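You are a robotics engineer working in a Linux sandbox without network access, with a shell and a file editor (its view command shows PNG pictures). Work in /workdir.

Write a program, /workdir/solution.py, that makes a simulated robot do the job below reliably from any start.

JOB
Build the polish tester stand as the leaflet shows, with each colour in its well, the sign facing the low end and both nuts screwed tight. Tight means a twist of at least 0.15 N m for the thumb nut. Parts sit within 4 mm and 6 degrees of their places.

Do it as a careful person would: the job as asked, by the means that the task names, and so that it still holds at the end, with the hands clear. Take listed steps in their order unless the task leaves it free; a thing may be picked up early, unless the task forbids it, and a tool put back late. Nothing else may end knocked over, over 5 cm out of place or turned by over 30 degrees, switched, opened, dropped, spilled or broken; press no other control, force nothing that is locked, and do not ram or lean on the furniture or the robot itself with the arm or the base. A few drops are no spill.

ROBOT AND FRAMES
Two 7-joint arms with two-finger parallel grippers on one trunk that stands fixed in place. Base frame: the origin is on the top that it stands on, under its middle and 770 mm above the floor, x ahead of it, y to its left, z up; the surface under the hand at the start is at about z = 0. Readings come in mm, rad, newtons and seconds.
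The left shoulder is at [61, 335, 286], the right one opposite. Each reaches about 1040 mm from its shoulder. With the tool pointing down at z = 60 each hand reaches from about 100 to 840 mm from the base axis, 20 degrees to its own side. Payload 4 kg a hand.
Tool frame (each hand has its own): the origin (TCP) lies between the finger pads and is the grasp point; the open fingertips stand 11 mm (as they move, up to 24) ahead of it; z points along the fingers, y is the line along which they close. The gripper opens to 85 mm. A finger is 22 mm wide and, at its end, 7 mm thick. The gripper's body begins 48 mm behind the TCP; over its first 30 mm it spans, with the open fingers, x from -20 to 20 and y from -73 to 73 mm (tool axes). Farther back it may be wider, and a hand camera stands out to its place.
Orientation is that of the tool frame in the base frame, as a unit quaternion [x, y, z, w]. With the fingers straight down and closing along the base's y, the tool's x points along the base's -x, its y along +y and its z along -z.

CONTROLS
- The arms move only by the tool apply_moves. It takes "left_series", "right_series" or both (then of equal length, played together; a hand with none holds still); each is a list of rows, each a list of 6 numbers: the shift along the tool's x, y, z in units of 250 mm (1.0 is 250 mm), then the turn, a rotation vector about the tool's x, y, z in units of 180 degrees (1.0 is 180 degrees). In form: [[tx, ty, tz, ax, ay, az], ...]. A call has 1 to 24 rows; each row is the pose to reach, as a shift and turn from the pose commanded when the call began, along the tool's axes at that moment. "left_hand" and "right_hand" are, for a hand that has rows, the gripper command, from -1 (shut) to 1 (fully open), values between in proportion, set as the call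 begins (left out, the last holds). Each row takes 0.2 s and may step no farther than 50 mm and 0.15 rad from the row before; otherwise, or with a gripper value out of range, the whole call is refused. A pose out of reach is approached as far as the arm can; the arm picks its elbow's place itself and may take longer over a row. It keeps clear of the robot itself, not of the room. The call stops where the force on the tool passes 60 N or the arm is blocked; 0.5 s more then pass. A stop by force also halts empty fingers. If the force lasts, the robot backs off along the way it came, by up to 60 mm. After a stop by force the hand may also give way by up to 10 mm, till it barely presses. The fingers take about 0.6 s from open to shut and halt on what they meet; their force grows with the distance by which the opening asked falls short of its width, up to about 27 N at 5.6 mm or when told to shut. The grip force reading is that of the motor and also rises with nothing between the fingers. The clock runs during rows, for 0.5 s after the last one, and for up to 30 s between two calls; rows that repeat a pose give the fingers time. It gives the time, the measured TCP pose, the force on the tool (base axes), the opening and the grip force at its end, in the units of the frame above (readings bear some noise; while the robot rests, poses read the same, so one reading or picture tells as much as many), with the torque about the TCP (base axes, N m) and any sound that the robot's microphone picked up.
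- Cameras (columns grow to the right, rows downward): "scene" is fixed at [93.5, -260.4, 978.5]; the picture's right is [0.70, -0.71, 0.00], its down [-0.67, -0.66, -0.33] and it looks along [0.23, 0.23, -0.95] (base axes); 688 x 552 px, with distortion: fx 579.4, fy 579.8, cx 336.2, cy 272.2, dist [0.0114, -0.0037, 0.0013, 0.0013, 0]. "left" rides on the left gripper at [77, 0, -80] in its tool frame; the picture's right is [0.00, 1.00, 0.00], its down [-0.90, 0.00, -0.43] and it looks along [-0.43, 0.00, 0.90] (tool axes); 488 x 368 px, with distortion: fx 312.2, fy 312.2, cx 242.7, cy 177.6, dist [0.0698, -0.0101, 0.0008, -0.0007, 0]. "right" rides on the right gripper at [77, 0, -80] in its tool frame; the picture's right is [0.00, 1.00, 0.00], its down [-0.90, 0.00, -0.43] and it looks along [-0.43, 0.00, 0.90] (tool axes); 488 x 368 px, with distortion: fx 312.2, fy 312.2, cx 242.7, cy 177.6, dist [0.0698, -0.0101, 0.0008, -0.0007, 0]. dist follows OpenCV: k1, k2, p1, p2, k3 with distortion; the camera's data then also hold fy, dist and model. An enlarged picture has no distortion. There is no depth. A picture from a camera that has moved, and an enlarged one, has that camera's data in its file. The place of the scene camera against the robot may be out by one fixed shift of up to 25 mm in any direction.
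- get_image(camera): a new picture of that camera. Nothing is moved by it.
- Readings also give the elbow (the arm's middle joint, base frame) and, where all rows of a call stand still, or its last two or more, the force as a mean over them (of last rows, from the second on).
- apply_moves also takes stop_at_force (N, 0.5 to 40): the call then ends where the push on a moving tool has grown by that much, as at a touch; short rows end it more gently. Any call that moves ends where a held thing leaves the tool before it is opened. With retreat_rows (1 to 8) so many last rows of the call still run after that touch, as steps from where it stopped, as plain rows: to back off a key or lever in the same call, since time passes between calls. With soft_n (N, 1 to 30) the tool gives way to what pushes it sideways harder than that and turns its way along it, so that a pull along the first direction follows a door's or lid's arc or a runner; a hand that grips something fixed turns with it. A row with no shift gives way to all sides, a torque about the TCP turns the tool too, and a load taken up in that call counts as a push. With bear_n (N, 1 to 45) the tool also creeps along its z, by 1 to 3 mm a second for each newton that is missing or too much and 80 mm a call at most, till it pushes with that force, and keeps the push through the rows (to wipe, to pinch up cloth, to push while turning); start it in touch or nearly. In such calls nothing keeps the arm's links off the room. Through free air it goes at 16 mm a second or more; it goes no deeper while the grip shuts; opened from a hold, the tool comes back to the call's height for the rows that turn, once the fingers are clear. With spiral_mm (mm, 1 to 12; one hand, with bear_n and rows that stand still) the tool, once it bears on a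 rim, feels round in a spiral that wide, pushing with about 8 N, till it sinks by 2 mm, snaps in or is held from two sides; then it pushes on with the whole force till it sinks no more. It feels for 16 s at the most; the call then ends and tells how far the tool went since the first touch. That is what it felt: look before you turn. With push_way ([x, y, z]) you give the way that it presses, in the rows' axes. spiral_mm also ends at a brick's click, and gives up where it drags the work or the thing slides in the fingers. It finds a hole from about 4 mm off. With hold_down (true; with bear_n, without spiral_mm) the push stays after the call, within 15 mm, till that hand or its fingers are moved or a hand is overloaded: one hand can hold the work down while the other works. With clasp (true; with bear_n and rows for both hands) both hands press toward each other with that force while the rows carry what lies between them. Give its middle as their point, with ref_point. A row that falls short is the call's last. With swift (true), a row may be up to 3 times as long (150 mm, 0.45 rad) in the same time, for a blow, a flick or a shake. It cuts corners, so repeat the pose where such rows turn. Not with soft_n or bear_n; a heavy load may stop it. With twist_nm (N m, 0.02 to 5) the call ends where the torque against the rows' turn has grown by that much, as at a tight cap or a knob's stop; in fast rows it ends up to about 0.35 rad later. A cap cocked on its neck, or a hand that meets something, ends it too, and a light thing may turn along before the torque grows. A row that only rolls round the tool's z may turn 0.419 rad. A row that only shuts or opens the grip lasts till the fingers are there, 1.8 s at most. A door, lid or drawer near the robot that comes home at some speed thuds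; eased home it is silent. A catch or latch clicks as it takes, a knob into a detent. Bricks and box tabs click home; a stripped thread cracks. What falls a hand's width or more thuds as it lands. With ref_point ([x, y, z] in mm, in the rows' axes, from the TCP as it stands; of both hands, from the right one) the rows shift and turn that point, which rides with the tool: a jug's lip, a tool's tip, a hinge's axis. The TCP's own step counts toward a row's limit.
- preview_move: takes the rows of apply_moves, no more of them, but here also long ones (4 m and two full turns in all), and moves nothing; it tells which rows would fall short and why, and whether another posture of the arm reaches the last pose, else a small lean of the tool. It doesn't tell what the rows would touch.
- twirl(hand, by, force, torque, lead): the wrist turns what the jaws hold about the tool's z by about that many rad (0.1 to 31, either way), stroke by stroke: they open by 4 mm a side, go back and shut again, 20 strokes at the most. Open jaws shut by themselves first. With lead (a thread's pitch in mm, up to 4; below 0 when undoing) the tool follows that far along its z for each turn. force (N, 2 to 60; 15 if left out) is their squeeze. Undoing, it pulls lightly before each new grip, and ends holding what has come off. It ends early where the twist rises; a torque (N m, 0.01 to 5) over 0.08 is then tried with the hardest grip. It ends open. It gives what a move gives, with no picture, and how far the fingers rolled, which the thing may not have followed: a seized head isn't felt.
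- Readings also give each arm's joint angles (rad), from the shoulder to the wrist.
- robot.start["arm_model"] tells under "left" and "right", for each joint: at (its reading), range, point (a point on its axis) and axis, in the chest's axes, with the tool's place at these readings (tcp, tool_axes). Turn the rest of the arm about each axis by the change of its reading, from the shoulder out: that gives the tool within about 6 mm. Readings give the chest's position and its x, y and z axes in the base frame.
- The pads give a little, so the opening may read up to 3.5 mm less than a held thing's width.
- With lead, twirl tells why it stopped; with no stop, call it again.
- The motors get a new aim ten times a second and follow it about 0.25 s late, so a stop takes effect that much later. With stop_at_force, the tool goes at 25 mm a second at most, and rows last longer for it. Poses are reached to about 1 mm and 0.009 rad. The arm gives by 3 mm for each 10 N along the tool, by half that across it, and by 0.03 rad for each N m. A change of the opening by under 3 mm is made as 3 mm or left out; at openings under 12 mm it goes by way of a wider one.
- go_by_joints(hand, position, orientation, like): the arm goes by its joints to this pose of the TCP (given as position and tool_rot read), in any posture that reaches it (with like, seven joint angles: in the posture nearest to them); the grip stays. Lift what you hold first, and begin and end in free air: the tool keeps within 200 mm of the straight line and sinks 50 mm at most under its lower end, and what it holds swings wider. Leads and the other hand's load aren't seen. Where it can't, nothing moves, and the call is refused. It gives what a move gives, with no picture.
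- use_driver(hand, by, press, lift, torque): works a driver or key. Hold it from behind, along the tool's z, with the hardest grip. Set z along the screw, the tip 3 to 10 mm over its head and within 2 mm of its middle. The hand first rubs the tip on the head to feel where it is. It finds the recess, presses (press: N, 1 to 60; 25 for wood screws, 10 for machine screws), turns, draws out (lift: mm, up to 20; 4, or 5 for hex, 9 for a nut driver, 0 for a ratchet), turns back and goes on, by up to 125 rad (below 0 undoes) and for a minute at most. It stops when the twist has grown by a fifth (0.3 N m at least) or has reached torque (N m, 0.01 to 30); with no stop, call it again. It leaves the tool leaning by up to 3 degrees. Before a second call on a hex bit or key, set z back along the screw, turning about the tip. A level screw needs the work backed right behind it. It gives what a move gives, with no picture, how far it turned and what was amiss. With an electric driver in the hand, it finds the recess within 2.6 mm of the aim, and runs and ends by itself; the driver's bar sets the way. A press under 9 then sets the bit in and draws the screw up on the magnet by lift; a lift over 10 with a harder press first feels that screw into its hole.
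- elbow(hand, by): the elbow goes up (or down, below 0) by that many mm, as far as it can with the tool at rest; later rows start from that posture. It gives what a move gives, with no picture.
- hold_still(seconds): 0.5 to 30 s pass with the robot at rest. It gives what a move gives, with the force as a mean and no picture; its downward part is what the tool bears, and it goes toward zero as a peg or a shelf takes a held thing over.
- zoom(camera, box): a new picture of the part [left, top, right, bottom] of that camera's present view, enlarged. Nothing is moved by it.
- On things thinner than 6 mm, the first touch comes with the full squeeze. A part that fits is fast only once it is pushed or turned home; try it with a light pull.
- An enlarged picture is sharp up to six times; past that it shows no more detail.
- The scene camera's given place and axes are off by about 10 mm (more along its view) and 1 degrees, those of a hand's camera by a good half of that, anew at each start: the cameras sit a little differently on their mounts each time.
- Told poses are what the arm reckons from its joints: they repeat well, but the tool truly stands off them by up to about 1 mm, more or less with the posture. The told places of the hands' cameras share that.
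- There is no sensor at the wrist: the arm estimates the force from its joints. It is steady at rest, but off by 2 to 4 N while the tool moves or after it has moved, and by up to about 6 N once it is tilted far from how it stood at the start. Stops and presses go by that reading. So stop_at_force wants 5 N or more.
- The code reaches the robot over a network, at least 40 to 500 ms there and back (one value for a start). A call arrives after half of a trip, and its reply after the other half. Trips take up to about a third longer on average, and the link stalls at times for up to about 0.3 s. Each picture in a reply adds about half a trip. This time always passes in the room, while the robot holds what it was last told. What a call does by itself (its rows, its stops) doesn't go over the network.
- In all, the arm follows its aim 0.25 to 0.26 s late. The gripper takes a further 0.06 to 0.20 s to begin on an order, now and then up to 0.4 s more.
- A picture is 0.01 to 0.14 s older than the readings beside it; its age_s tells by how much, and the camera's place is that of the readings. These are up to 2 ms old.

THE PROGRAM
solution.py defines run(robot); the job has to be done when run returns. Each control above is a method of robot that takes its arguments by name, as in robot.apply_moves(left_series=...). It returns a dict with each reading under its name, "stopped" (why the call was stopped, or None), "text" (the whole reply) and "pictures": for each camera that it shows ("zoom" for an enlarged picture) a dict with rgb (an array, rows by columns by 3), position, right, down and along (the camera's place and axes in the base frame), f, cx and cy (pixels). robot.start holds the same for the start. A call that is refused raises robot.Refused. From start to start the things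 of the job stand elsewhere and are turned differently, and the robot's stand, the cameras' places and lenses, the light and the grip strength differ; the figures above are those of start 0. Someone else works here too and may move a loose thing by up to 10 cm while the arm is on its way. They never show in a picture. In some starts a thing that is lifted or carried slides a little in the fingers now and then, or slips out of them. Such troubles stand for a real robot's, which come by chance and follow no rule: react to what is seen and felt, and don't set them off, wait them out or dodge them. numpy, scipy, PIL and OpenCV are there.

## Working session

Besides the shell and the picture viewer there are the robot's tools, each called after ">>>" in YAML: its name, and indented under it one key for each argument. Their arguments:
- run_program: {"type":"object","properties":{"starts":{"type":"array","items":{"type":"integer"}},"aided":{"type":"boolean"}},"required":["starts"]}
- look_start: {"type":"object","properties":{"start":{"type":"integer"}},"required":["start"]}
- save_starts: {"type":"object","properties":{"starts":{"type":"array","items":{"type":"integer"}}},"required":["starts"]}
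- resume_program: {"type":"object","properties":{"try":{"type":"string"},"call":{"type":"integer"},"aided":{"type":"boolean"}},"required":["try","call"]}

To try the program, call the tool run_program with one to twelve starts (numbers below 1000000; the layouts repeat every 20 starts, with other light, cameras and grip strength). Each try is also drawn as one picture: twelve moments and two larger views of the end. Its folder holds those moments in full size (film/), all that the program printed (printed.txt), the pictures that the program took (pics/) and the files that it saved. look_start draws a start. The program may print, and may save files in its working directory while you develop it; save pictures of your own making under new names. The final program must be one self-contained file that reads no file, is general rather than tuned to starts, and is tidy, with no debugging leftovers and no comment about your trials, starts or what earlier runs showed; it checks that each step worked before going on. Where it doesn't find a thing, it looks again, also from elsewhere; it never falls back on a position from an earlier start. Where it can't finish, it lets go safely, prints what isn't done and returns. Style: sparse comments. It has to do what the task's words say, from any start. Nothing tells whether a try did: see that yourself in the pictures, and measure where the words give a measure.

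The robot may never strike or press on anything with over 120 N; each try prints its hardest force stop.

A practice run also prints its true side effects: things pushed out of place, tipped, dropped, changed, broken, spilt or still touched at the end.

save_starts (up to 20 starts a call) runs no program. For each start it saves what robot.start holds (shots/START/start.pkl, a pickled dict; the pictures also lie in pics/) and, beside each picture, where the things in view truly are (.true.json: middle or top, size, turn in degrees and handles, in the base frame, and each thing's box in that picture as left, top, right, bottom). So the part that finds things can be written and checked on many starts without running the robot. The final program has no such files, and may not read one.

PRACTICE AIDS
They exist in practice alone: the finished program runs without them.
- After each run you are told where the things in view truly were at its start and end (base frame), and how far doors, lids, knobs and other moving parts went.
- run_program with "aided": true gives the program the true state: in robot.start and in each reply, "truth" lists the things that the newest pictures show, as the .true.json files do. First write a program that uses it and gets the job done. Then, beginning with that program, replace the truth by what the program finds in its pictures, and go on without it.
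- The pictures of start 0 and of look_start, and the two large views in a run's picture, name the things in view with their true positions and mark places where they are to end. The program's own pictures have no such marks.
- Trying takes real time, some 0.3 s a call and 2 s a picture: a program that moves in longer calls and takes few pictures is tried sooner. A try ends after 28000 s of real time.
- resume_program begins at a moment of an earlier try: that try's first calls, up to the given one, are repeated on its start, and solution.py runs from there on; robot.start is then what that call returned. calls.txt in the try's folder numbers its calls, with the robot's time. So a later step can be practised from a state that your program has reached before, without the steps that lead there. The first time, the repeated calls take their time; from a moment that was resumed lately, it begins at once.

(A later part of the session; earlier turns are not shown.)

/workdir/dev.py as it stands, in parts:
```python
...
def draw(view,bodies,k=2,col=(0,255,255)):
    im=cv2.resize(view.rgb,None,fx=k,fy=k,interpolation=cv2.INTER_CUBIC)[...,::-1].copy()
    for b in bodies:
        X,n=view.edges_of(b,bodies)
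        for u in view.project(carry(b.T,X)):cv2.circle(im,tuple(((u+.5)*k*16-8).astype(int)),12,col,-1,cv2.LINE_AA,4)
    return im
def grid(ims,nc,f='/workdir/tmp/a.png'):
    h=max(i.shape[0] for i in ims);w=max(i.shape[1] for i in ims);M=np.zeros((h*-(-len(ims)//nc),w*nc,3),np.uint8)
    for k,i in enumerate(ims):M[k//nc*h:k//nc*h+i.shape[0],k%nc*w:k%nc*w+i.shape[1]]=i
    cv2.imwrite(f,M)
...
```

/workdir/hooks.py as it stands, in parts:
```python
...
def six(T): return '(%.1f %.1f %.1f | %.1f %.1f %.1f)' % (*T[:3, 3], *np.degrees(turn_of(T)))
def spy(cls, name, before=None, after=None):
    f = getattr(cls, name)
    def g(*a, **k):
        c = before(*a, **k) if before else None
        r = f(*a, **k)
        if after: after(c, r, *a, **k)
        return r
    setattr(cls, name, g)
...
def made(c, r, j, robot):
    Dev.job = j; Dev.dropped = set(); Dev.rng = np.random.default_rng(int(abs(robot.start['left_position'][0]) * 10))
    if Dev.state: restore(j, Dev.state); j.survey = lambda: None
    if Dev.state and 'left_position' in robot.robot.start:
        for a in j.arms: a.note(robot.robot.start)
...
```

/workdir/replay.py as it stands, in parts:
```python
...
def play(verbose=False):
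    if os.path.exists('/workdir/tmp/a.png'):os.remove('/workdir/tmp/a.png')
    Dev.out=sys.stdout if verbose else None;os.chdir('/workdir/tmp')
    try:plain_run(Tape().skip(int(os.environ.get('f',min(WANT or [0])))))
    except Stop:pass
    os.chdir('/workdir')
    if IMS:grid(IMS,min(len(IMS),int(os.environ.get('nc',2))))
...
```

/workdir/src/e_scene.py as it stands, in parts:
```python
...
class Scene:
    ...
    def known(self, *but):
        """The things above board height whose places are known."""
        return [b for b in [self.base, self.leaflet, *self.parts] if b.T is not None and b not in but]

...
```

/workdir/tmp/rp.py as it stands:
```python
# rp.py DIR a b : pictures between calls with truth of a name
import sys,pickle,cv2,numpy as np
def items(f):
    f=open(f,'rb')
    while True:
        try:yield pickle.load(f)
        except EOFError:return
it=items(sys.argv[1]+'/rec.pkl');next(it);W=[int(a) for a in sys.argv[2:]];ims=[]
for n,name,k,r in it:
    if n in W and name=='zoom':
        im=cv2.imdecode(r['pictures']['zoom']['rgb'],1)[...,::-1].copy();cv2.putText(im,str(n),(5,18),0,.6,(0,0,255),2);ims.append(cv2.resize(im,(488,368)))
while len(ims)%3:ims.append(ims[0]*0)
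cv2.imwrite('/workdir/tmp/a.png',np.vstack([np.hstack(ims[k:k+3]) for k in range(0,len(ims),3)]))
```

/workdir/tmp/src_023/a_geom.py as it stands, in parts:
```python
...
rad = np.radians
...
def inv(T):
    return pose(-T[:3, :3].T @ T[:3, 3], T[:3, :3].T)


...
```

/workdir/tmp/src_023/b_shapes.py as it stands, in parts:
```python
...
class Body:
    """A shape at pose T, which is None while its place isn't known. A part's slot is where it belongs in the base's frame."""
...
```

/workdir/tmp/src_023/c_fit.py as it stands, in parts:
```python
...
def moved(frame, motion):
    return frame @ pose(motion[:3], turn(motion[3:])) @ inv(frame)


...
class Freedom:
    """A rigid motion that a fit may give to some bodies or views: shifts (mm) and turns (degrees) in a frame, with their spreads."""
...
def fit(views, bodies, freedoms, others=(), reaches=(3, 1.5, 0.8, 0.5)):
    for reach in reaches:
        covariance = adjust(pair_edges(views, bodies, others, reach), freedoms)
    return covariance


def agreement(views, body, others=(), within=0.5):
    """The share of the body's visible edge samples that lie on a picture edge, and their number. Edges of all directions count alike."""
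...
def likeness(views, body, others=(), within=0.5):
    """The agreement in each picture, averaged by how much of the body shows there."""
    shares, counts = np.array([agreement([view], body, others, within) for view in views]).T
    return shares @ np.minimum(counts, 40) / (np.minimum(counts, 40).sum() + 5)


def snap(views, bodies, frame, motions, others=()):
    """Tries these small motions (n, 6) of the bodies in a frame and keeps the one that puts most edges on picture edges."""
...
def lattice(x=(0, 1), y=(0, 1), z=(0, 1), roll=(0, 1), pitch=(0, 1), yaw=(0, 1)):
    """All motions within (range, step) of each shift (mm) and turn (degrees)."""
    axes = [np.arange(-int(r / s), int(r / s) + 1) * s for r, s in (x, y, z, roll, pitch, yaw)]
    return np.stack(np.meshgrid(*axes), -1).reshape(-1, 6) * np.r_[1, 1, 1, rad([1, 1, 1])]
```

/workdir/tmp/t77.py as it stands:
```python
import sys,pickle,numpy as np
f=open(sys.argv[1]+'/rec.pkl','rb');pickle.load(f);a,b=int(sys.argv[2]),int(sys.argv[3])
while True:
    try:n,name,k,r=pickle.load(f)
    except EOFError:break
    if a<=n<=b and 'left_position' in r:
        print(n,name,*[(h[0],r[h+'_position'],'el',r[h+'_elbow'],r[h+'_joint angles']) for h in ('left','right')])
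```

>>> run_program:
  starts: [148,142,147,150,152,141,146,159]

```text
start 148: the program ran to its end; ended at 1368 s after 688 calls; force stops 0; side effects: none; picture: runs/024_start148/film.png
truly, at the start (base frame, mm): tester stand base middle [281.0, 72.0, 14.0], turned -93.0 degrees; stepped side middle [355.0, -280.0, 93.0], turned -90.0 degrees; well tray middle [177.0, 286.0, 16.0], turned 75.0 degrees; stepped side middle [355.0, -335.0, 93.0], turned -90.0 degrees; well tray middle [278.0, 300.0, 16.0], turned -90.0 degrees; notched brace middle [348.0, 300.0, 26.0], turned -90.0 degrees; header sign middle [442.0, 252.0, 36.0], turned -78.0 degrees; red polish tester middle [375.0, -150.0, 44.0], turned -90.0 degrees; orange polish tester middle [202.0, -214.0, 44.0], turned -96.0 degrees; yellow polish tester middle [438.0, -201.0, 44.0], turned -110.0 degrees; green polish tester middle [338.0, -214.0, 44.0], turned -62.0 degrees; blue polish tester middle [187.0, -160.0, 44.0], turned 33.0 degrees; purple polish tester middle [269.0, -176.0, 44.0], turned -113.0 degrees; thumb nut middle [205.0, -270.0, 18.0], turned 147.0 degrees; thumb nut middle [207.0, -348.0, 18.0], turned -27.0 degrees; polish board middle [315.0, -240.0, 10.0], turned -90.0 degrees
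truly, at the end (base frame, mm): tester stand base middle [279.0, 72.0, 14.0], turned -93.0 degrees; stepped side middle [283.0, 146.0, 99.0], turned -93.0 degrees; well tray middle [287.0, 72.0, 90.0], turned 87.0 degrees; stepped side middle [274.0, -2.0, 99.0], turned -93.0 degrees; well tray middle [235.0, 75.0, 56.0], turned -93.0 degrees; notched brace middle [304.0, 71.0, 64.0], turned 87.0 degrees; header sign middle [334.0, 69.0, 192.0], turned -93.0 degrees; red polish tester middle [236.0, 120.0, 88.0], turned 177.0 degrees; orange polish tester middle [234.0, 74.0, 88.0], turned -160.0 degrees; yellow polish tester middle [232.0, 30.0, 88.0], turned 142.0 degrees; green polish tester middle [289.0, 117.0, 122.0], turned -154.0 degrees; blue polish tester middle [287.0, 73.0, 122.0], turned -75.0 degrees; purple polish tester middle [285.0, 26.0, 122.0], turned 138.0 degrees; thumb nut middle [329.0, -6.0, 182.0], turned -143.0 degrees; thumb nut middle [338.0, 143.0, 182.0], turned -178.0 degrees; stand parts board middle [314.0, 300.0, 10.0], turned -90.0 degrees
tray: the fingers met something
tray: the right arm stopped: it fell short
tray: the right arm stopped: it fell short
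tray: the fingers met something
tray: the right arm stopped: it fell short
tray: the right arm stopped: it fell short
tray: the right arm stopped: it fell short
tray: the right arm stopped: it fell short

start 142: the program ran to its end; ended at 1065 s after 550 calls; force stops 0; side effects: none; picture: runs/024_start142/film.png
truly, at the start (base frame, mm): tester stand base middle [316.0, 45.0, 14.0], turned 156.0 degrees; stepped side middle [355.0, -280.0, 93.0], turned -90.0 degrees; well tray middle [189.0, 298.0, 16.0], turned -63.0 degrees; stepped side middle [355.0, -335.0, 93.0], turned -90.0 degrees; well tray middle [296.0, 320.0, 16.0], turned -75.0 degrees; notched brace middle [350.0, 308.0, 26.0], turned -84.0 degrees; header sign middle [420.0, 315.0, 36.0], turned -84.0 degrees; red polish tester middle [411.0, -187.0, 44.0], turned -122.0 degrees; orange polish tester middle [210.0, -227.0, 44.0], turned -99.0 degrees; yellow polish tester middle [300.0, -150.0, 44.0], turned -90.0 degrees; green polish tester middle [401.0, -245.0, 44.0], turned -84.0 degrees; blue polish tester middle [225.0, -150.0, 44.0], turned -90.0 degrees; purple polish tester middle [300.0, -210.0, 44.0], turned -90.0 degrees; thumb nut middle [225.0, -287.0, 18.0], turned -100.0 degrees; thumb nut middle [220.0, -335.0, 18.0], turned -90.0 degrees; polish board middle [315.0, -240.0, 10.0], turned -90.0 degrees
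truly, at the end (base frame, mm): tester stand base middle [315.0, 45.0, 14.0], turned 156.0 degrees; stepped side middle [383.0, 15.0, 99.0], turned 156.0 degrees; well tray middle [333.0, 83.0, 56.0], turned -24.0 degrees; stepped side middle [248.0, 74.0, 99.0], turned 156.0 degrees; well tray middle [311.0, 36.0, 90.0], turned -24.0 degrees; notched brace middle [305.0, 20.0, 64.0], turned -24.0 degrees; header sign middle [293.0, -5.0, 192.0], turned 156.0 degrees; red polish tester middle [374.0, 66.0, 88.0], turned 50.0 degrees; orange polish tester middle [333.0, 84.0, 88.0], turned -5.0 degrees; yellow polish tester middle [291.0, 102.0, 88.0], turned 76.0 degrees; green polish tester middle [353.0, 17.0, 122.0], turned 115.0 degrees; blue polish tester middle [313.0, 37.0, 122.0], turned 51.0 degrees; purple polish tester middle [272.0, 56.0, 122.0], turned 81.0 degrees; thumb nut middle [226.0, 24.0, 182.0], turned 29.0 degrees; thumb nut middle [361.0, -36.0, 182.0], turned 10.0 degrees; stand parts board middle [316.0, 304.0, 10.0], turned -84.0 degrees

start 147: the program ran to its end; ended at 1019 s after 563 calls; force stops 0; side effects: none; picture: runs/024_start147/film.png
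truly, at the start (base frame, mm): tester stand base middle [326.0, 51.0, 14.0], turned 24.0 degrees; stepped side middle [363.0, -278.0, 93.0], turned -88.0 degrees; well tray middle [197.0, 318.0, 16.0], turned -91.0 degrees; stepped side middle [365.0, -333.0, 93.0], turned -88.0 degrees; well tray middle [271.0, 317.0, 16.0], turned -91.0 degrees; notched brace middle [341.0, 315.0, 26.0], turned -91.0 degrees; header sign middle [412.0, 313.0, 36.0], turned -91.0 degrees; red polish tester middle [327.0, -243.0, 44.0], turned -167.0 degrees; orange polish tester middle [251.0, -207.0, 44.0], turned 113.0 degrees; yellow polish tester middle [444.0, -194.0, 44.0], turned 144.0 degrees; green polish tester middle [290.0, -155.0, 44.0], turned 14.0 degrees; blue polish tester middle [228.0, -153.0, 44.0], turned -88.0 degrees; purple polish tester middle [432.0, -138.0, 44.0], turned 120.0 degrees; thumb nut middle [226.0, -268.0, 18.0], turned -99.0 degrees; thumb nut middle [230.0, -338.0, 18.0], turned -88.0 degrees; leaflet middle [596.0, 58.0, 133.0], turned -89.0 degrees
truly, at the end (base frame, mm): tester stand base middle [327.0, 51.0, 14.0], turned 23.0 degrees; stepped side middle [259.0, 22.0, 99.0], turned 23.0 degrees; well tray middle [324.0, 58.0, 90.0], turned -157.0 degrees; stepped side middle [396.0, 80.0, 99.0], turned 23.0 degrees; well tray middle [344.0, 10.0, 56.0], turned -157.0 degrees; notched brace middle [317.0, 74.0, 64.0], turned 23.0 degrees; header sign middle [305.0, 101.0, 192.0], turned 23.0 degrees; red polish tester middle [302.0, -8.0, 88.0], turned -143.0 degrees; orange polish tester middle [344.0, 10.0, 88.0], turned 166.0 degrees; yellow polish tester middle [385.0, 28.0, 88.0], turned -176.0 degrees; green polish tester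 middle [283.0, 39.0, 122.0], turned 158.0 degrees; blue polish tester middle [323.0, 57.0, 122.0], turned -65.0 degrees; purple polish tester middle [364.0, 76.0, 122.0], turned 172.0 degrees; thumb nut middle [374.0, 130.0, 182.0], turned -105.0 degrees; thumb nut middle [238.0, 73.0, 182.0], turned -111.0 degrees; stand parts board middle [307.0, 316.0, 10.0], turned -91.0 degrees

start 150: the program ran to its end; ended at 1401 s after 646 calls; force stops 0; side effects: none; picture: runs/024_start150/film.png
truly, at the start (base frame, mm): tester stand base middle [269.0, 41.0, 14.0], turned 28.0 degrees; stepped side middle [365.0, -277.0, 93.0], turned -85.0 degrees; well tray middle [182.0, 286.0, 16.0], turned -91.0 degrees; stepped side middle [370.0, -332.0, 93.0], turned -85.0 degrees; well tray middle [271.0, 304.0, 16.0], turned -101.0 degrees; notched brace middle [326.0, 285.0, 26.0], turned -91.0 degrees; header sign middle [411.0, 337.0, 36.0], turned -107.0 degrees; red polish tester middle [374.0, -146.0, 44.0], turned -85.0 degrees; orange polish tester middle [230.0, -218.0, 44.0], turned -85.0 degrees; yellow polish tester middle [300.0, -152.0, 44.0], turned -85.0 degrees; green polish tester middle [424.0, -175.0, 44.0], turned -91.0 degrees; blue polish tester middle [356.0, -211.0, 44.0], turned 87.0 degrees; purple polish tester middle [432.0, -232.0, 44.0], turned 85.0 degrees; thumb nut middle [216.0, -178.0, 18.0], turned 5.0 degrees; thumb nut middle [213.0, -362.0, 18.0], turned 100.0 degrees; leaflet middle [624.0, 26.0, 133.0], turned -84.0 degrees
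truly, at the end (base frame, mm): tester stand base middle [268.0, 40.0, 14.0], turned 28.0 degrees; stepped side middle [202.0, 4.0, 99.0], turned 28.0 degrees; well tray middle [288.0, 2.0, 56.0], turned -152.0 degrees; stepped side middle [333.0, 75.0, 99.0], turned 28.0 degrees; well tray middle [264.0, 47.0, 90.0], turned -151.0 degrees; notched brace middle [256.0, 62.0, 64.0], turned 28.0 degrees; header sign middle [241.0, 88.0, 192.0], turned 29.0 degrees; red polish tester middle [248.0, -19.0, 88.0], turned -87.0 degrees; orange polish tester middle [288.0, 3.0, 88.0], turned -42.0 degrees; yellow polish tester middle [328.0, 23.0, 88.0], turned -87.0 degrees; green polish tester middle [225.0, 25.0, 122.0], turned -33.0 degrees; blue polish tester middle [263.0, 46.0, 122.0], turned 115.0 degrees; purple polish tester middle [303.0, 67.0, 122.0], turned 70.0 degrees; thumb nut middle [307.0, 123.0, 182.0], turned 3.0 degrees; thumb nut middle [176.0, 53.0, 182.0], turned 52.0 degrees; hair roller middle [250.0, -604.0, 133.0], turned 180.0 degrees
nut: it doesn't look as expected

start 152: the program ran to its end; ended at 945 s after 549 calls; force stops 0; side effects: none; picture: runs/024_start152/film.png
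truly, at the start (base frame, mm): tester stand base middle [368.0, 103.0, 14.0], turned -5.0 degrees; stepped side middle [405.0, -230.0, 93.0], turned -90.0 degrees; well tray middle [225.0, 341.0, 16.0], turned -122.0 degrees; stepped side middle [405.0, -285.0, 93.0], turned -90.0 degrees; well tray middle [325.0, 316.0, 16.0], turned -90.0 degrees; notched brace middle [395.0, 316.0, 26.0], turned -90.0 degrees; header sign middle [460.0, 369.0, 36.0], turned 67.0 degrees; red polish tester middle [449.0, -86.0, 44.0], turned -162.0 degrees; orange polish tester middle [275.0, -160.0, 44.0], turned -90.0 degrees; yellow polish tester middle [350.0, -100.0, 44.0], turned -90.0 degrees; green polish tester middle [449.0, -191.0, 44.0], turned -179.0 degrees; blue polish tester middle [400.0, -160.0, 44.0], turned -161.0 degrees; purple polish tester middle [350.0, -160.0, 44.0], turned -90.0 degrees; thumb nut middle [304.0, -225.0, 18.0], turned 124.0 degrees; thumb nut middle [270.0, -285.0, 18.0], turned -90.0 degrees; polish board middle [365.0, -190.0, 10.0], turned -90.0 degrees
truly, at the end (base frame, mm): tester stand base middle [369.0, 102.0, 14.0], turned -5.0 degrees; stepped side middle [295.0, 109.0, 99.0], turned -5.0 degrees; well tray middle [365.0, 58.0, 56.0], turned -5.0 degrees; stepped side middle [443.0, 94.0, 99.0], turned -5.0 degrees; well tray middle [369.0, 110.0, 90.0], turned -6.0 degrees; notched brace middle [371.0, 127.0, 64.0], turned -6.0 degrees; header sign middle [373.0, 157.0, 192.0], turned -5.0 degrees; red polish tester middle [321.0, 63.0, 88.0], turned -152.0 degrees; orange polish tester middle [365.0, 57.0, 88.0], turned -140.0 degrees; yellow polish tester middle [409.0, 53.0, 88.0], turned -65.0 degrees; green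 polish tester middle [324.0, 113.0, 122.0], turned 160.0 degrees; blue polish tester middle [369.0, 109.0, 122.0], turned -167.0 degrees; purple polish tester middle [412.0, 105.0, 122.0], turned -111.0 degrees; thumb nut middle [300.0, 164.0, 182.0], turned -75.0 degrees; thumb nut middle [448.0, 149.0, 182.0], turned 180.0 degrees; stand parts board middle [362.0, 316.0, 10.0], turned -90.0 degrees

start 141: the program ran to its end; ended at 1297 s after 638 calls; force stops 0; side effects: none; picture: runs/024_start141/film.png
truly, at the start (base frame, mm): tester stand base middle [380.0, -93.0, 14.0], turned 93.0 degrees; stepped side middle [405.0, -380.0, 93.0], turned -90.0 degrees; well tray middle [225.0, 150.0, 16.0], turned -86.0 degrees; stepped side middle [405.0, -435.0, 93.0], turned -90.0 degrees; well tray middle [299.0, 155.0, 16.0], turned -86.0 degrees; notched brace middle [368.0, 160.0, 26.0], turned -86.0 degrees; header sign middle [457.0, 212.0, 36.0], turned -96.0 degrees; red polish tester middle [399.0, -322.0, 44.0], turned -85.0 degrees; orange polish tester middle [461.0, -339.0, 44.0], turned 174.0 degrees; yellow polish tester middle [362.0, -237.0, 44.0], turned -4.0 degrees; green polish tester middle [494.0, -266.0, 44.0], turned -26.0 degrees; blue polish tester middle [275.0, -250.0, 44.0], turned -90.0 degrees; purple polish tester middle [273.0, -300.0, 44.0], turned -14.0 degrees; thumb nut middle [294.0, -373.0, 18.0], turned -113.0 degrees; thumb nut middle [247.0, -435.0, 18.0], turned 28.0 degrees; polish board middle [365.0, -340.0, 10.0], turned -90.0 degrees
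truly, at the end (base frame, mm): tester stand base middle [381.0, -93.0, 14.0], turned 93.0 degrees; stepped side middle [384.0, -167.0, 99.0], turned 93.0 degrees; well tray middle [371.0, -94.0, 90.0], turned -86.0 degrees; stepped side middle [376.0, -19.0, 99.0], turned 93.0 degrees; well tray middle [423.0, -91.0, 56.0], turned 94.0 degrees; notched brace middle [354.0, -94.0, 64.0], turned -86.0 degrees; header sign middle [326.0, -95.0, 192.0], turned 93.0 degrees; red polish tester middle [427.0, -137.0, 88.0], turned -71.0 degrees; orange polish tester middle [423.0, -92.0, 88.0], turned -124.0 degrees; yellow polish tester middle [420.0, -46.0, 88.0], turned 89.0 degrees; green polish tester middle [375.0, -140.0, 122.0], turned 127.0 degrees; blue polish tester middle [372.0, -96.0, 122.0], turned -101.0 degrees; purple polish tester middle [368.0, -50.0, 122.0], turned -55.0 degrees; thumb nut middle [321.0, -22.0, 182.0], turned -107.0 degrees; thumb nut middle [330.0, -170.0, 182.0], turned -85.0 degrees; stand parts board middle [335.0, 157.0, 10.0], turned -86.0 degrees
nut: it slipped out of the fingers
nut: it lies otherwise than it seemed
nut: it doesn't look as expected

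start 146: the program ran to its end; ended at 758 s after 354 calls; force stops 0; side effects: none; picture: runs/024_start146/film.png
truly, at the start (base frame, mm): tester stand base middle [211.0, -126.0, 14.0], turned 150.0 degrees; stepped side middle [305.0, -430.0, 93.0], turned -90.0 degrees; well tray middle [125.0, 155.0, 16.0], turned 71.0 degrees; stepped side middle [305.0, -485.0, 93.0], turned -90.0 degrees; well tray middle [218.0, 113.0, 16.0], turned -90.0 degrees; notched brace middle [288.0, 114.0, 26.0], turned -90.0 degrees; header sign middle [434.0, 123.0, 8.0], turned -94.0 degrees; red polish tester middle [311.0, -287.0, 44.0], turned -155.0 degrees; orange polish tester middle [154.0, -334.0, 44.0], turned 2.0 degrees; yellow polish tester middle [374.0, -353.0, 44.0], turned -157.0 degrees; green polish tester middle [249.0, -290.0, 44.0], turned -50.0 degrees; blue polish tester middle [286.0, -387.0, 44.0], turned -159.0 degrees; purple polish tester middle [220.0, -384.0, 44.0], turned -178.0 degrees; thumb nut middle [170.0, -425.0, 18.0], turned -90.0 degrees; leaflet middle [547.0, -51.0, 133.0], turned -95.0 degrees; stand parts board middle [254.0, 114.0, 10.0], turned -90.0 degrees
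truly, at the end (base frame, mm): tester stand base middle [212.0, -126.0, 14.0], turned 150.0 degrees; stepped side middle [276.0, -163.0, 99.0], turned 150.0 degrees; well tray middle [207.0, -135.0, 90.0], turned -30.0 degrees; stepped side middle [147.0, -90.0, 99.0], turned 150.0 degrees; well tray middle [233.0, -90.0, 56.0], turned 150.0 degrees; notched brace middle [198.0, -149.0, 64.0], turned -30.0 degrees; header sign middle [205.0, 98.0, 16.0], turned -121.0 degrees; red polish tester middle [273.0, -112.0, 88.0], turned 80.0 degrees; orange polish tester middle [234.0, -91.0, 88.0], turned -104.0 degrees; yellow polish tester middle [195.0, -67.0, 88.0], turned 40.0 degrees; green polish tester middle [246.0, -159.0, 122.0], turned 175.0 degrees; blue polish tester middle [207.0, -136.0, 122.0], turned -114.0 degrees; purple polish tester middle [168.0, -115.0, 122.0], turned 77.0 degrees; thumb nut middle [170.0, -425.0, 18.0], turned -90.0 degrees; thumb nut middle [164.0, -504.0, 18.0], turned -134.0 degrees; stand parts board middle [254.0, 114.0, 10.0], turned -90.0 degrees
truly, parts that move: sand satin eyeshadow palette lid turns from 0 (shut) to 115 (open) degrees: -0 at the start, -0 to -0 on the way, -0 at the end
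side: it slipped out of the fingers
sign: it met something on its way down
Stopped: there is nowhere to put the sign down. Not fitted: sign, nut, nut.

start 159: the program ran to its end; ended at 1282 s after 625 calls; force stops 0; side effects: none; picture: runs/024_start159/film.png
truly, at the start (base frame, mm): tester stand base middle [285.0, -118.0, 14.0], turned -13.0 degrees; stepped side middle [295.0, -421.0, 93.0], turned -88.0 degrees; well tray middle [145.0, 119.0, 16.0], turned -93.0 degrees; stepped side middle [297.0, -476.0, 93.0], turned -88.0 degrees; well tray middle [219.0, 115.0, 16.0], turned -93.0 degrees; notched brace middle [289.0, 111.0, 26.0], turned -93.0 degrees; header sign middle [348.0, 154.0, 36.0], turned 80.0 degrees; red polish tester middle [282.0, -293.0, 44.0], turned 179.0 degrees; orange polish tester middle [158.0, -363.0, 44.0], turned -119.0 degrees; yellow polish tester middle [267.0, -365.0, 44.0], turned -171.0 degrees; green polish tester middle [313.0, -351.0, 44.0], turned -88.0 degrees; blue polish tester middle [233.0, -290.0, 44.0], turned -9.0 degrees; purple polish tester middle [424.0, -303.0, 15.0], turned -89.0 degrees; thumb nut middle [220.0, -340.0, 18.0], turned -151.0 degrees; leaflet middle [556.0, -165.0, 133.0], turned -90.0 degrees; white drawer unit top drawer middle [230.0, -864.0, 211.0], slid to -0.0 (shut 0.0, open 250.0)
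truly, at the end (base frame, mm): tester stand base middle [286.0, -118.0, 14.0], turned -14.0 degrees; stepped side middle [215.0, -100.0, 99.0], turned -14.0 degrees; well tray middle [288.0, -109.0, 90.0], turned 166.0 degrees; stepped side middle [358.0, -136.0, 99.0], turned -14.0 degrees; well tray middle [275.0, -160.0, 56.0], turned -15.0 degrees; notched brace middle [292.0, -93.0, 64.0], turned 166.0 degrees; header sign middle [299.0, -65.0, 192.0], turned -13.0 degrees; red polish tester middle [231.0, -149.0, 88.0], turned 89.0 degrees; orange polish tester middle [275.0, -162.0, 88.0], turned -149.0 degrees; yellow polish tester middle [319.0, -172.0, 88.0], turned 71.0 degrees; green polish tester middle [245.0, -99.0, 122.0], turned 107.0 degrees; blue polish tester middle [288.0, -111.0, 122.0], turned 67.0 degrees; purple polish tester middle [332.0, -119.0, 122.0], turned 151.0 degrees; thumb nut middle [228.0, -47.0, 182.0], turned 156.0 degrees; thumb nut middle [372.0, -83.0, 182.0], turned 137.0 degrees; stand parts board middle [255.0, 113.0, 10.0], turned -93.0 degrees
truly, parts that move: white drawer unit top drawer slides from 0 (shut) to 250 (open) mm: -0 at the start, -0 to -0 on the way, -0 at the end
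```

```bash
cd /workdir; awk '/===== sign/{f=1} f' runs/024_start146/log.txt | cut -c1-220; grep -n -E "found|SETBACK" runs/024_start146/log.txt | cut -c1-600
```

```text
[327 691s] ===== sign
[329 698s] plan sign right w80 (0.0 -9.3 25.5 | -58.1 -58.1 -75.7) tilts [7. 7.] False
[330 703s] park left [153.  134.4 274.4] ()
[332 707s] plan sign right w80 (0.0 -9.3 25.5 | -58.1 58.1 75.7) tilts [4. 7.] False
[335 717s] study 0.61 (0.2 -0.7 0.0 | -0.2 0.1 1.2) [432.9 123.6   8.2] -0.24
[337 721s] feel False to go 0.6 F [-2.  -1.8 -1.3]  q3 0.83
[338 723s] grip 0 -> 82.2
[341 732s] go_by_joints 
[341 732s] park left [336.9 301.  384.9] ()
[343 738s] go_by_joints 
[347 743s] load 0.58 (-0.0 -17.8 3.6 | -23.9 0.2 0.6)
[348 747s] feel True to go 4.9 F [-0.6 -1.5  1.9]  q3 -0.23
[348 747s] SETBACK <run_path>.Setback: it met something on its way down
[350 752s] feel True to go 27.3 F [0.7 1.6 1.2]  q3 -0.23
[351 753s] grip 85 -> 85.0
[354 758s] END real 1224 s
11:[31 81s] found leaf [545 -48 134]/0.6 boar [254 114   3]/1.0 boar [ 265 -390    2]/1.0 tray [218 113  15]/1.0 tray [125 154  15]/1.0 sign [433 123   8]/-0.2 red  [ 311 -287   44]/1.0 oran [ 154 -334   44]/1.0 yell [ 374 -353   44]/1.0 gree [ 249 -290   44]/1.0 blue [ 286 -387   44]/1.0 purp [ 220 -384   44]/1.0 side [ 305 -430   90]/1.0 side [ 305 -485   90]/1.0 brac [288 114  25]/1.0 nut [ 165 -504   17]/1.0 nut [ 170 -425   18]/1.0
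26:[45 123s] SETBACK <run_path>.Slip: it slipped out of the fingers
319:[348 747s] SETBACK <run_path>.Setback: it met something on its way down
```

View /workdir/runs/024_start146/film.png

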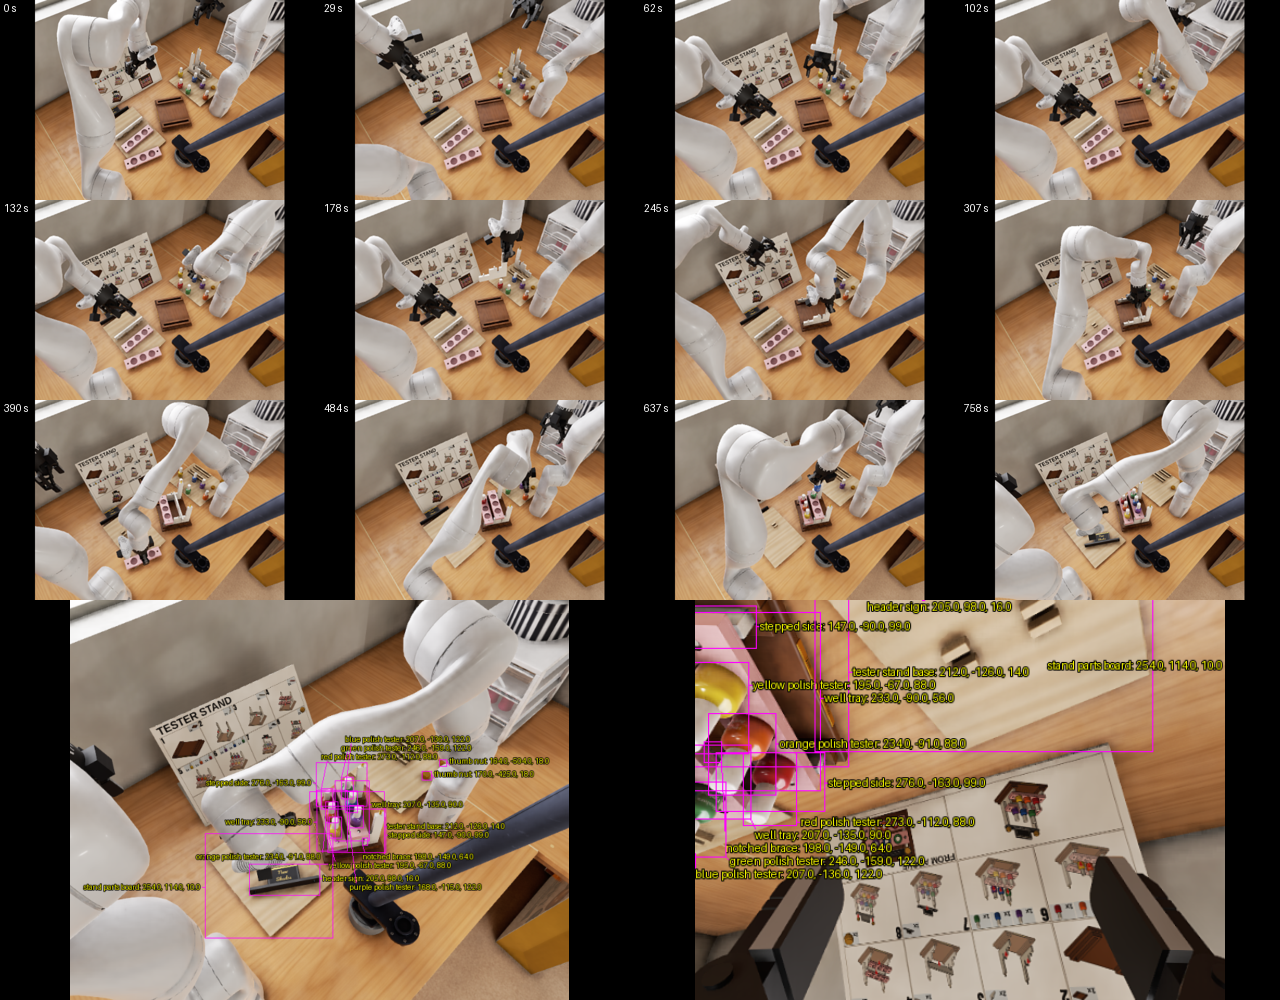

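```bash
cd /workdir; python3 tmp/rp.py runs/024_start146 335 345 347 2>&1 | tail -3; python3 tmp/t77.py runs/024_start146 336 354 | cut -c1-250
```

```text
336 apply_moves ('l', [153.0, 134.4, 274.3], 'el', [47.0, 345.0, 706.0], [0.588, -0.051, 0.318, 2.258, -0.567, 1.335, -2.379]) ('r', [432.0, 125.1, 48.0], 'el', [387.0, -148.0, 477.9], [0.529, 1.107, -0.85, 1.218, 0.84, 1.204, 1.665])
337 apply_moves ('l', [153.0, 134.4, 274.3], 'el', [47.0, 345.0, 706.0], [0.588, -0.051, 0.318, 2.258, -0.567, 1.335, -2.379]) ('r', [432.9, 123.8, 17.3], 'el', [391.8, -142.0, 463.1], [0.532, 1.147, -0.826, 1.234, 0.862, 1.152, 1.651])
338 apply_moves ('l', [153.0, 134.4, 274.3], 'el', [47.0, 345.0, 706.0], [0.588, -0.051, 0.316, 2.258, -0.567, 1.335, -2.379]) ('r', [433.0, 123.9, 17.8], 'el', [391.8, -142.0, 463.1], [0.534, 1.147, -0.826, 1.232, 0.862, 1.154, 1.651])
339 apply_moves ('l', [153.0, 134.4, 274.3], 'el', [47.0, 345.0, 706.0], [0.588, -0.051, 0.316, 2.258, -0.567, 1.335, -2.379]) ('r', [433.3, 123.6, 47.5], 'el', [385.9, -148.1, 479.2], [0.529, 1.105, -0.843, 1.22, 0.834, 1.201, 1.67])
340 apply_moves ('l', [337.2, 300.5, 385.3], 'el', [45.0, 416.1, 698.1], [1.293, -0.222, 1.173, 1.696, -0.019, 1.564, -1.438]) ('r', [433.4, 123.9, 47.5], 'el', [385.9, -148.1, 479.2], [0.529, 1.105, -0.843, 1.218, 0.834, 1.201, 1.67])
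341 go_by_joints ('l', [336.9, 301.0, 384.9], 'el', [43.8, 337.0, 705.9], [0.079, -0.042, 0.201, 1.676, -0.201, 1.597, -1.183]) ('r', [433.4, 123.8, 47.5], 'el', [385.9, -148.1, 479.2], [0.529, 1.105, -0.841, 1.22, 0.834, 1.201, 1.67])
342 apply_moves ('l', [336.8, 300.9, 384.9], 'el', [43.8, 337.0, 705.9], [0.08, -0.044, 0.201, 1.676, -0.201, 1.597, -1.185]) ('r', [433.1, 123.7, 240.6], 'el', [339.0, -163.0, 553.1], [0.565, 0.895, -0.908, 0.944, 0.686, 1.59, 1.82])
343 go_by_joints ('l', [336.8, 300.9, 384.9], 'el', [43.8, 337.0, 705.9], [0.08, -0.044, 0.201, 1.676, -0.201, 1.597, -1.185]) ('r', [433.3, 123.8, 240.2], 'el', [245.9, -111.9, 594.0], [0.883, 0.75, -0.037, 0.962, 0.061, 1.464, 2.164])
344 apply_moves ('l', [336.8, 301.0, 384.9], 'el', [43.8, 337.0, 705.9], [0.079, -0.044, 0.201, 1.676, -0.201, 1.597, -1.185]) ('r', [198.4, 101.2, 240.3], 'el', [100.9, -163.0, 669.9], [1.363, 0.421, 0.035, 1.55, 0.112, 1.206, 1.243])
346 apply_moves ('l', [336.8, 300.9, 384.9], 'el', [43.8, 337.0, 705.9], [0.079, -0.044, 0.201, 1.676, -0.201, 1.597, -1.185]) ('r', [198.8, 101.4, 70.0], 'el', [118.1, -76.9, 617.1], [1.368, 0.663, 0.045, 1.777, 0.136, 0.74, 1.182])
348 apply_moves ('l', [336.8, 300.9, 384.9], 'el', [43.8, 337.0, 705.9], [0.079, -0.044, 0.201, 1.676, -0.201, 1.597, -1.185]) ('r', [196.1, 103.0, 37.6], 'el', [29.2, -11.0, 559.1], [1.686, 0.862, 0.232, 1.642, 0.318, 0.913, 0.881])
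349 apply_moves ('l', [336.8, 300.9, 384.9], 'el', [43.8, 337.0, 705.9], [0.079, -0.044, 0.201, 1.676, -0.201, 1.597, -1.185]) ('r', [196.1, 102.9, 63.1], 'el', [28.1, -24.0, 572.9], [1.695, 0.815, 0.234, 1.637, 0.328, 0.963, 0.885])
350 apply_moves ('l', [336.8, 300.9, 384.9], 'el', [43.8, 337.0, 705.9], [0.079, -0.044, 0.201, 1.676, -0.201, 1.597, -1.185]) ('r', [196.7, 103.2, 38.5], 'el', [27.1, -11.1, 558.9], [1.689, 0.862, 0.229, 1.642, 0.335, 0.916, 0.862])
351 apply_moves ('l', [336.8, 300.9, 384.9], 'el', [43.8, 337.0, 705.9], [0.079, -0.044, 0.201, 1.676, -0.201, 1.597, -1.185]) ('r', [196.7, 103.2, 38.3], 'el', [27.1, -11.0, 558.2], [1.689, 0.862, 0.229, 1.642, 0.333, 0.916, 0.862])
352 apply_moves ('l', [336.8, 300.9, 384.9], 'el', [43.8, 337.0, 705.9], [0.079, -0.044, 0.201, 1.676, -0.201, 1.597, -1.185]) ('r', [180.0, 112.1, 72.9], 'el', [22.9, -25.8, 574.1], [1.71, 0.812, 0.213, 1.595, 0.326, 1.019, 0.867])
353 apply_moves ('l', [336.8, 300.9, 384.9], 'el', [43.8, 337.0, 705.9], [0.079, -0.044, 0.201, 1.676, -0.201, 1.597, -1.185]) ('r', [179.9, 112.2, 73.1], 'el', [23.1, -26.0, 575.4], [1.71, 0.812, 0.213, 1.595, 0.326, 1.021, 0.867])
354 apply_moves ('l', [336.8, 300.9, 384.9], 'el', [43.8, 337.0, 705.9], [0.08, -0.044, 0.201, 1.676, -0.201, 1.597, -1.185]) ('r', [235.9, 112.0, 240.9], 'el', [59.0, -98.1, 636.8], [1.6, 0.579, 0.213, 1.407, 0.349, 1.367, 1.105])
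```

View /workdir/tmp/a.png

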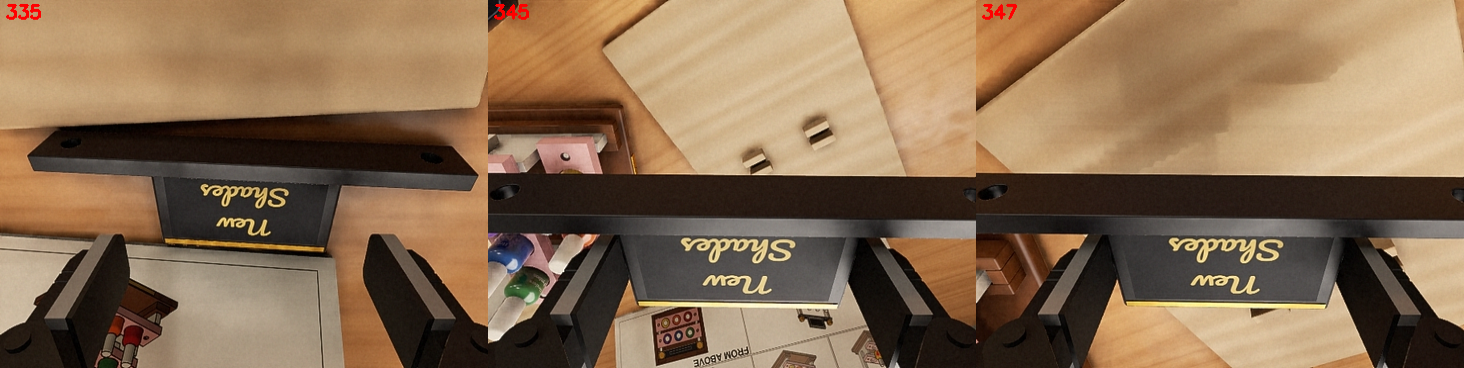

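```bash
cd /workdir; cat replay.py; sed -n 1,60p tmp/t74.py; cat tmp/two.sh
```

```text
# replay.py runs/DIR [calls whose pictures to draw ...]; old=1 env uses the run's own code
import sys,os,glob,pickle
d=sys.argv[1].rstrip('/');d=d if os.path.exists(d) else sorted(glob.glob('/workdir/runs/'+d+'*'))[0];WANT=[int(a) for a in sys.argv[2:] if a.isdigit()]
exec(open('/workdir/dev.py').read())
if os.environ.get('old'):exec(open(d+'/solution.py').read().split('\nCONFIG=')[0])
_src=open(d+'/solution.py').read();CONFIG={k:v for k,v in eval(_src.split('\nCONFIG=')[1].split('\n')[0]).items() if k=='drop'};RESUME=None
exec('# ====='+_src.split('# =================',1)[1] if os.environ.get('old') else open('/workdir/hooks.py').read())
def items(f):
    f=open(f,'rb')
    while True:
        try:yield pickle.load(f)
        except EOFError:return
VIEWS={};IMS=[];SNAP={}
class Tape:
    class Refused(Exception):pass
    def __init__(s):s.it=items(d+'/rec.pkl');st,Dev.state=next(s.it);s.start=unpack(st)
    def skip(s,n):
        sts=[x for x in items(d+'/states.pkl') if x['n']<n]
        if sts:
            Dev.state=sts[-1]
            while next(s.it)[0]<Dev.state['n']:pass
        return s
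    def __getattr__(s,name):
        def call(**k):
            if Dev.n in VIEWS:
                sc=Dev.job.scene;SNAP[Dev.n]=[Body(b.shape,b.T,b.colour,b.name) for b in sc.known()]
                if Dev.n in WANT:
                    im=draw(VIEWS[Dev.n],sc.known(),float(os.environ.get('k',1.3)));cv2.putText(im,str(Dev.n),(5,18),0,.6,(0,0,255),2);IMS.append(im)
            if WANT and Dev.n>=max(WANT):raise Stop()
            try:n,nm,kk,r=next(s.it)
            except StopIteration:raise Stop()
            if nm!=name:print('diverged at',n,name,nm);raise Stop()
            Dev.n=n;Dev.t=r.get('t',Dev.t);Dev.reply=r;return unpack(r)
        return call
def looked(c,v,a,*k):VIEWS[Dev.n]=v;v.truth=Dev.reply.get('truth');v.held=a.held and a.held.name
spy(Arm,'look',None,looked)
def play(verbose=False):
    if os.path.exists('/workdir/tmp/a.png'):os.remove('/workdir/tmp/a.png')
    Dev.out=sys.stdout if verbose else None;os.chdir('/workdir/tmp')
    try:plain_run(Tape().skip(int(os.environ.get('f',min(WANT or [0])))))
    except Stop:pass
    os.chdir('/workdir')
    if IMS:grid(IMS,min(len(IMS),int(os.environ.get('nc',2))))
d=os.path.abspath(d)
if __name__=='__main__':play(bool(os.environ.get('v')))
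exec(open('dev.py').read())
def unB(b):return Body(globals()[b[0]] if isinstance(b[0],str) else Shape(b[0][1]),*b[1:])
def unV(d):
    v=View(dict(f=d['f'],cx=d['centre'][0],cy=d['centre'][1],rgb=cv2.imdecode(d['rgb'],1),position=d['told'][:3,3],right=d['told'][:3,0],down=d['told'][:3,1],along=d['told'][:3,2]),np.eye(4),[unB(b) for b in d['blinds']])
    v.T=d['T'];v.wood=d['wood'];return v
class S(Scene):
    def known(s,*but):return s.others
def caps(pat,kind):
    for f in sorted(glob.glob('runs/%s/caps.pkl'%pat)):
        for c in pickle.load(open(f,'rb')):
            if c['kind']==kind:c['run']=f[5:-9];yield c
def err(p,T):
    return np.linalg.norm(p.points-carry(nearest_twin(p.shape,T,p.T),p.shape.edges[:,0]),axis=1).max()
if __name__=='__main__':
    half=int(sys.argv[2]);sc=S();stats={};k=0;t0=time.time()
    for c in caps(sys.argv[1],'load'):
        k+=1
        if k%int(os.environ.get('m',2))!=half or c['r']<.5:continue
        rng=np.random.default_rng(k);views=[unV(v) for v in c['views']];sc.others=[unB(b) for b in c['others']];p=unB(c['part']);truth=p.T;F=c['frame']
        down=F[:3,:3].T@-UP;slide=down*(1,0,1)*rng.uniform(0,27)+rng.normal(size=3)*(2,0,1)
        pitch=rng.normal()*rad(7)*(rng.random()<.5)
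        p.T=inv(moved(F,np.r_[slide,0,pitch,0]))@truth
        r=sc.refit(p,views,F,-UP);e=err(p,truth);key=(c['part'][0],len(views));stats.setdefault(key,[]).append(e<2.5)
        if e>2.5:print(c['run'],c['n'],key,'slide',slide.round(),'pitch %.0f'%np.degrees(pitch),'was %.2f now %.2f err %.1f'%(c['r'],r,e))
    print({k:(sum(v),len(v)) for k,v in sorted(stats.items())},time.time()-t0)
#!/bin/bash
# two.sh script : runs both halves
(OMP_NUM_THREADS=1 python3 $1 '02*' 0 > tmp/o0.txt & OMP_NUM_THREADS=1 python3 $1 '02*' 1 > tmp/o1.txt; wait); cat tmp/o0.txt tmp/o1.txt | sed 's/np.int64//g'
```

```bash
cd /workdir; cat > tmp/t80.py <<'E'
import sys,os
sys.argv=['replay.py','runs/024_start146','347']
__name__='x'
exec(open('/workdir/replay.py').read())
CAP=[]
spy(Scene,'refit',lambda s,p,v,f,w:CAP.append((s,p,p.T,v,f,w,s.known(p,s.leaflet))))
play()
sc,p,T0,views,frame,way,others=CAP[-1];T1=p.T
ims=[]
for T in (T0,T1):
    b=Body(p.shape,T);print(likeness(views,b,others),agreement(views,b,others));ims.append(draw(views[0],[b],1.5))
slope=way@frame[:3,:3]*(1,0,1);step=.5
for k,(far,pitch) in enumerate([(0,0),(0,0),(0,5),(0,-5),(0,10),(0,-10),(0,16),(0,-16),(0,24),(0,-24)]):
    trial=Body(p.shape,moved(frame,[*far*slope,0,rad(pitch),0])@T0)
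    if k:
        snap(views,[trial],frame,lattice(x=(16,1),z=(9,1),pitch=(5,step)),others)
        snap(views,[trial],frame,lattice(x=(3,.5),z=(3,.5),pitch=(3,step/2)),others)
    fit(views,[trial],[Freedom([trial],frame,(2,.7,2),(.5,1.5,.5))],others,(1.5,1,.6,.5))
    print(far,pitch,six(inv(frame)@trial.T@inv(T0)@frame),'%.2f'%likeness(views,trial,others))
    if k==1:ims.append(draw(views[0],[trial],1.5))
grid(ims,2)
E
python3 tmp/t80.py
```

```text
Traceback (most recent call last):
  File "/workdir/tmp/t80.py", line 7, in <module>
    play()
    ~~~~^^
  File "<string>", line 40, in play
  File "/workdir/src/h_job.py", line 608, in run
    job = Job(robot)
  File "<string>", line 49, in g
  File "<string>", line 99, in made
AttributeError: 'function' object has no attribute 'start'
```

View /workdir/tmp/a.png

```text
The path /workdir/tmp/a.png does not exist. Please provide a valid path.
```

```bash
cd /workdir; sed -i "s/if Dev.state and 'left_position' in robot.robot.start:/if Dev.state and isinstance(robot, Recorder) and 'left_position' in robot.robot.start:/" hooks.py; python3 tmp/t80.py
```

```text
0.3715769875729907 (np.float64(0.4180241110196145), np.float64(195.000000001))
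0.6830636130165685 (np.float64(0.7684465646436396), np.float64(99.000000001))
0 0 (1.4 -0.4 -0.7 | -0.5 1.4 0.4) 0.47
0 0 (-2.3 0.3 6.0 | -0.6 -4.0 0.3) 0.49
0 5 (4.0 0.2 -5.2 | -0.6 4.7 0.3) 0.48
0 -5 (-2.3 0.4 6.0 | -0.7 -4.0 0.3) 0.50
0 10 (4.0 0.2 -5.2 | -0.6 4.8 0.3) 0.51
0 -10 (-1.2 -0.4 3.6 | -0.5 -5.2 0.4) 0.76
0 16 (-4.2 -0.1 -5.4 | -0.6 24.6 0.3) 0.69
0 -16 (2.4 0.1 -4.7 | -0.4 -8.3 0.4) 0.36
0 24 (-4.1 -0.1 -5.3 | -0.6 24.8 0.4) 0.68
0 -24 (-1.6 -0.0 5.2 | -0.3 -22.9 0.5) 0.42
```

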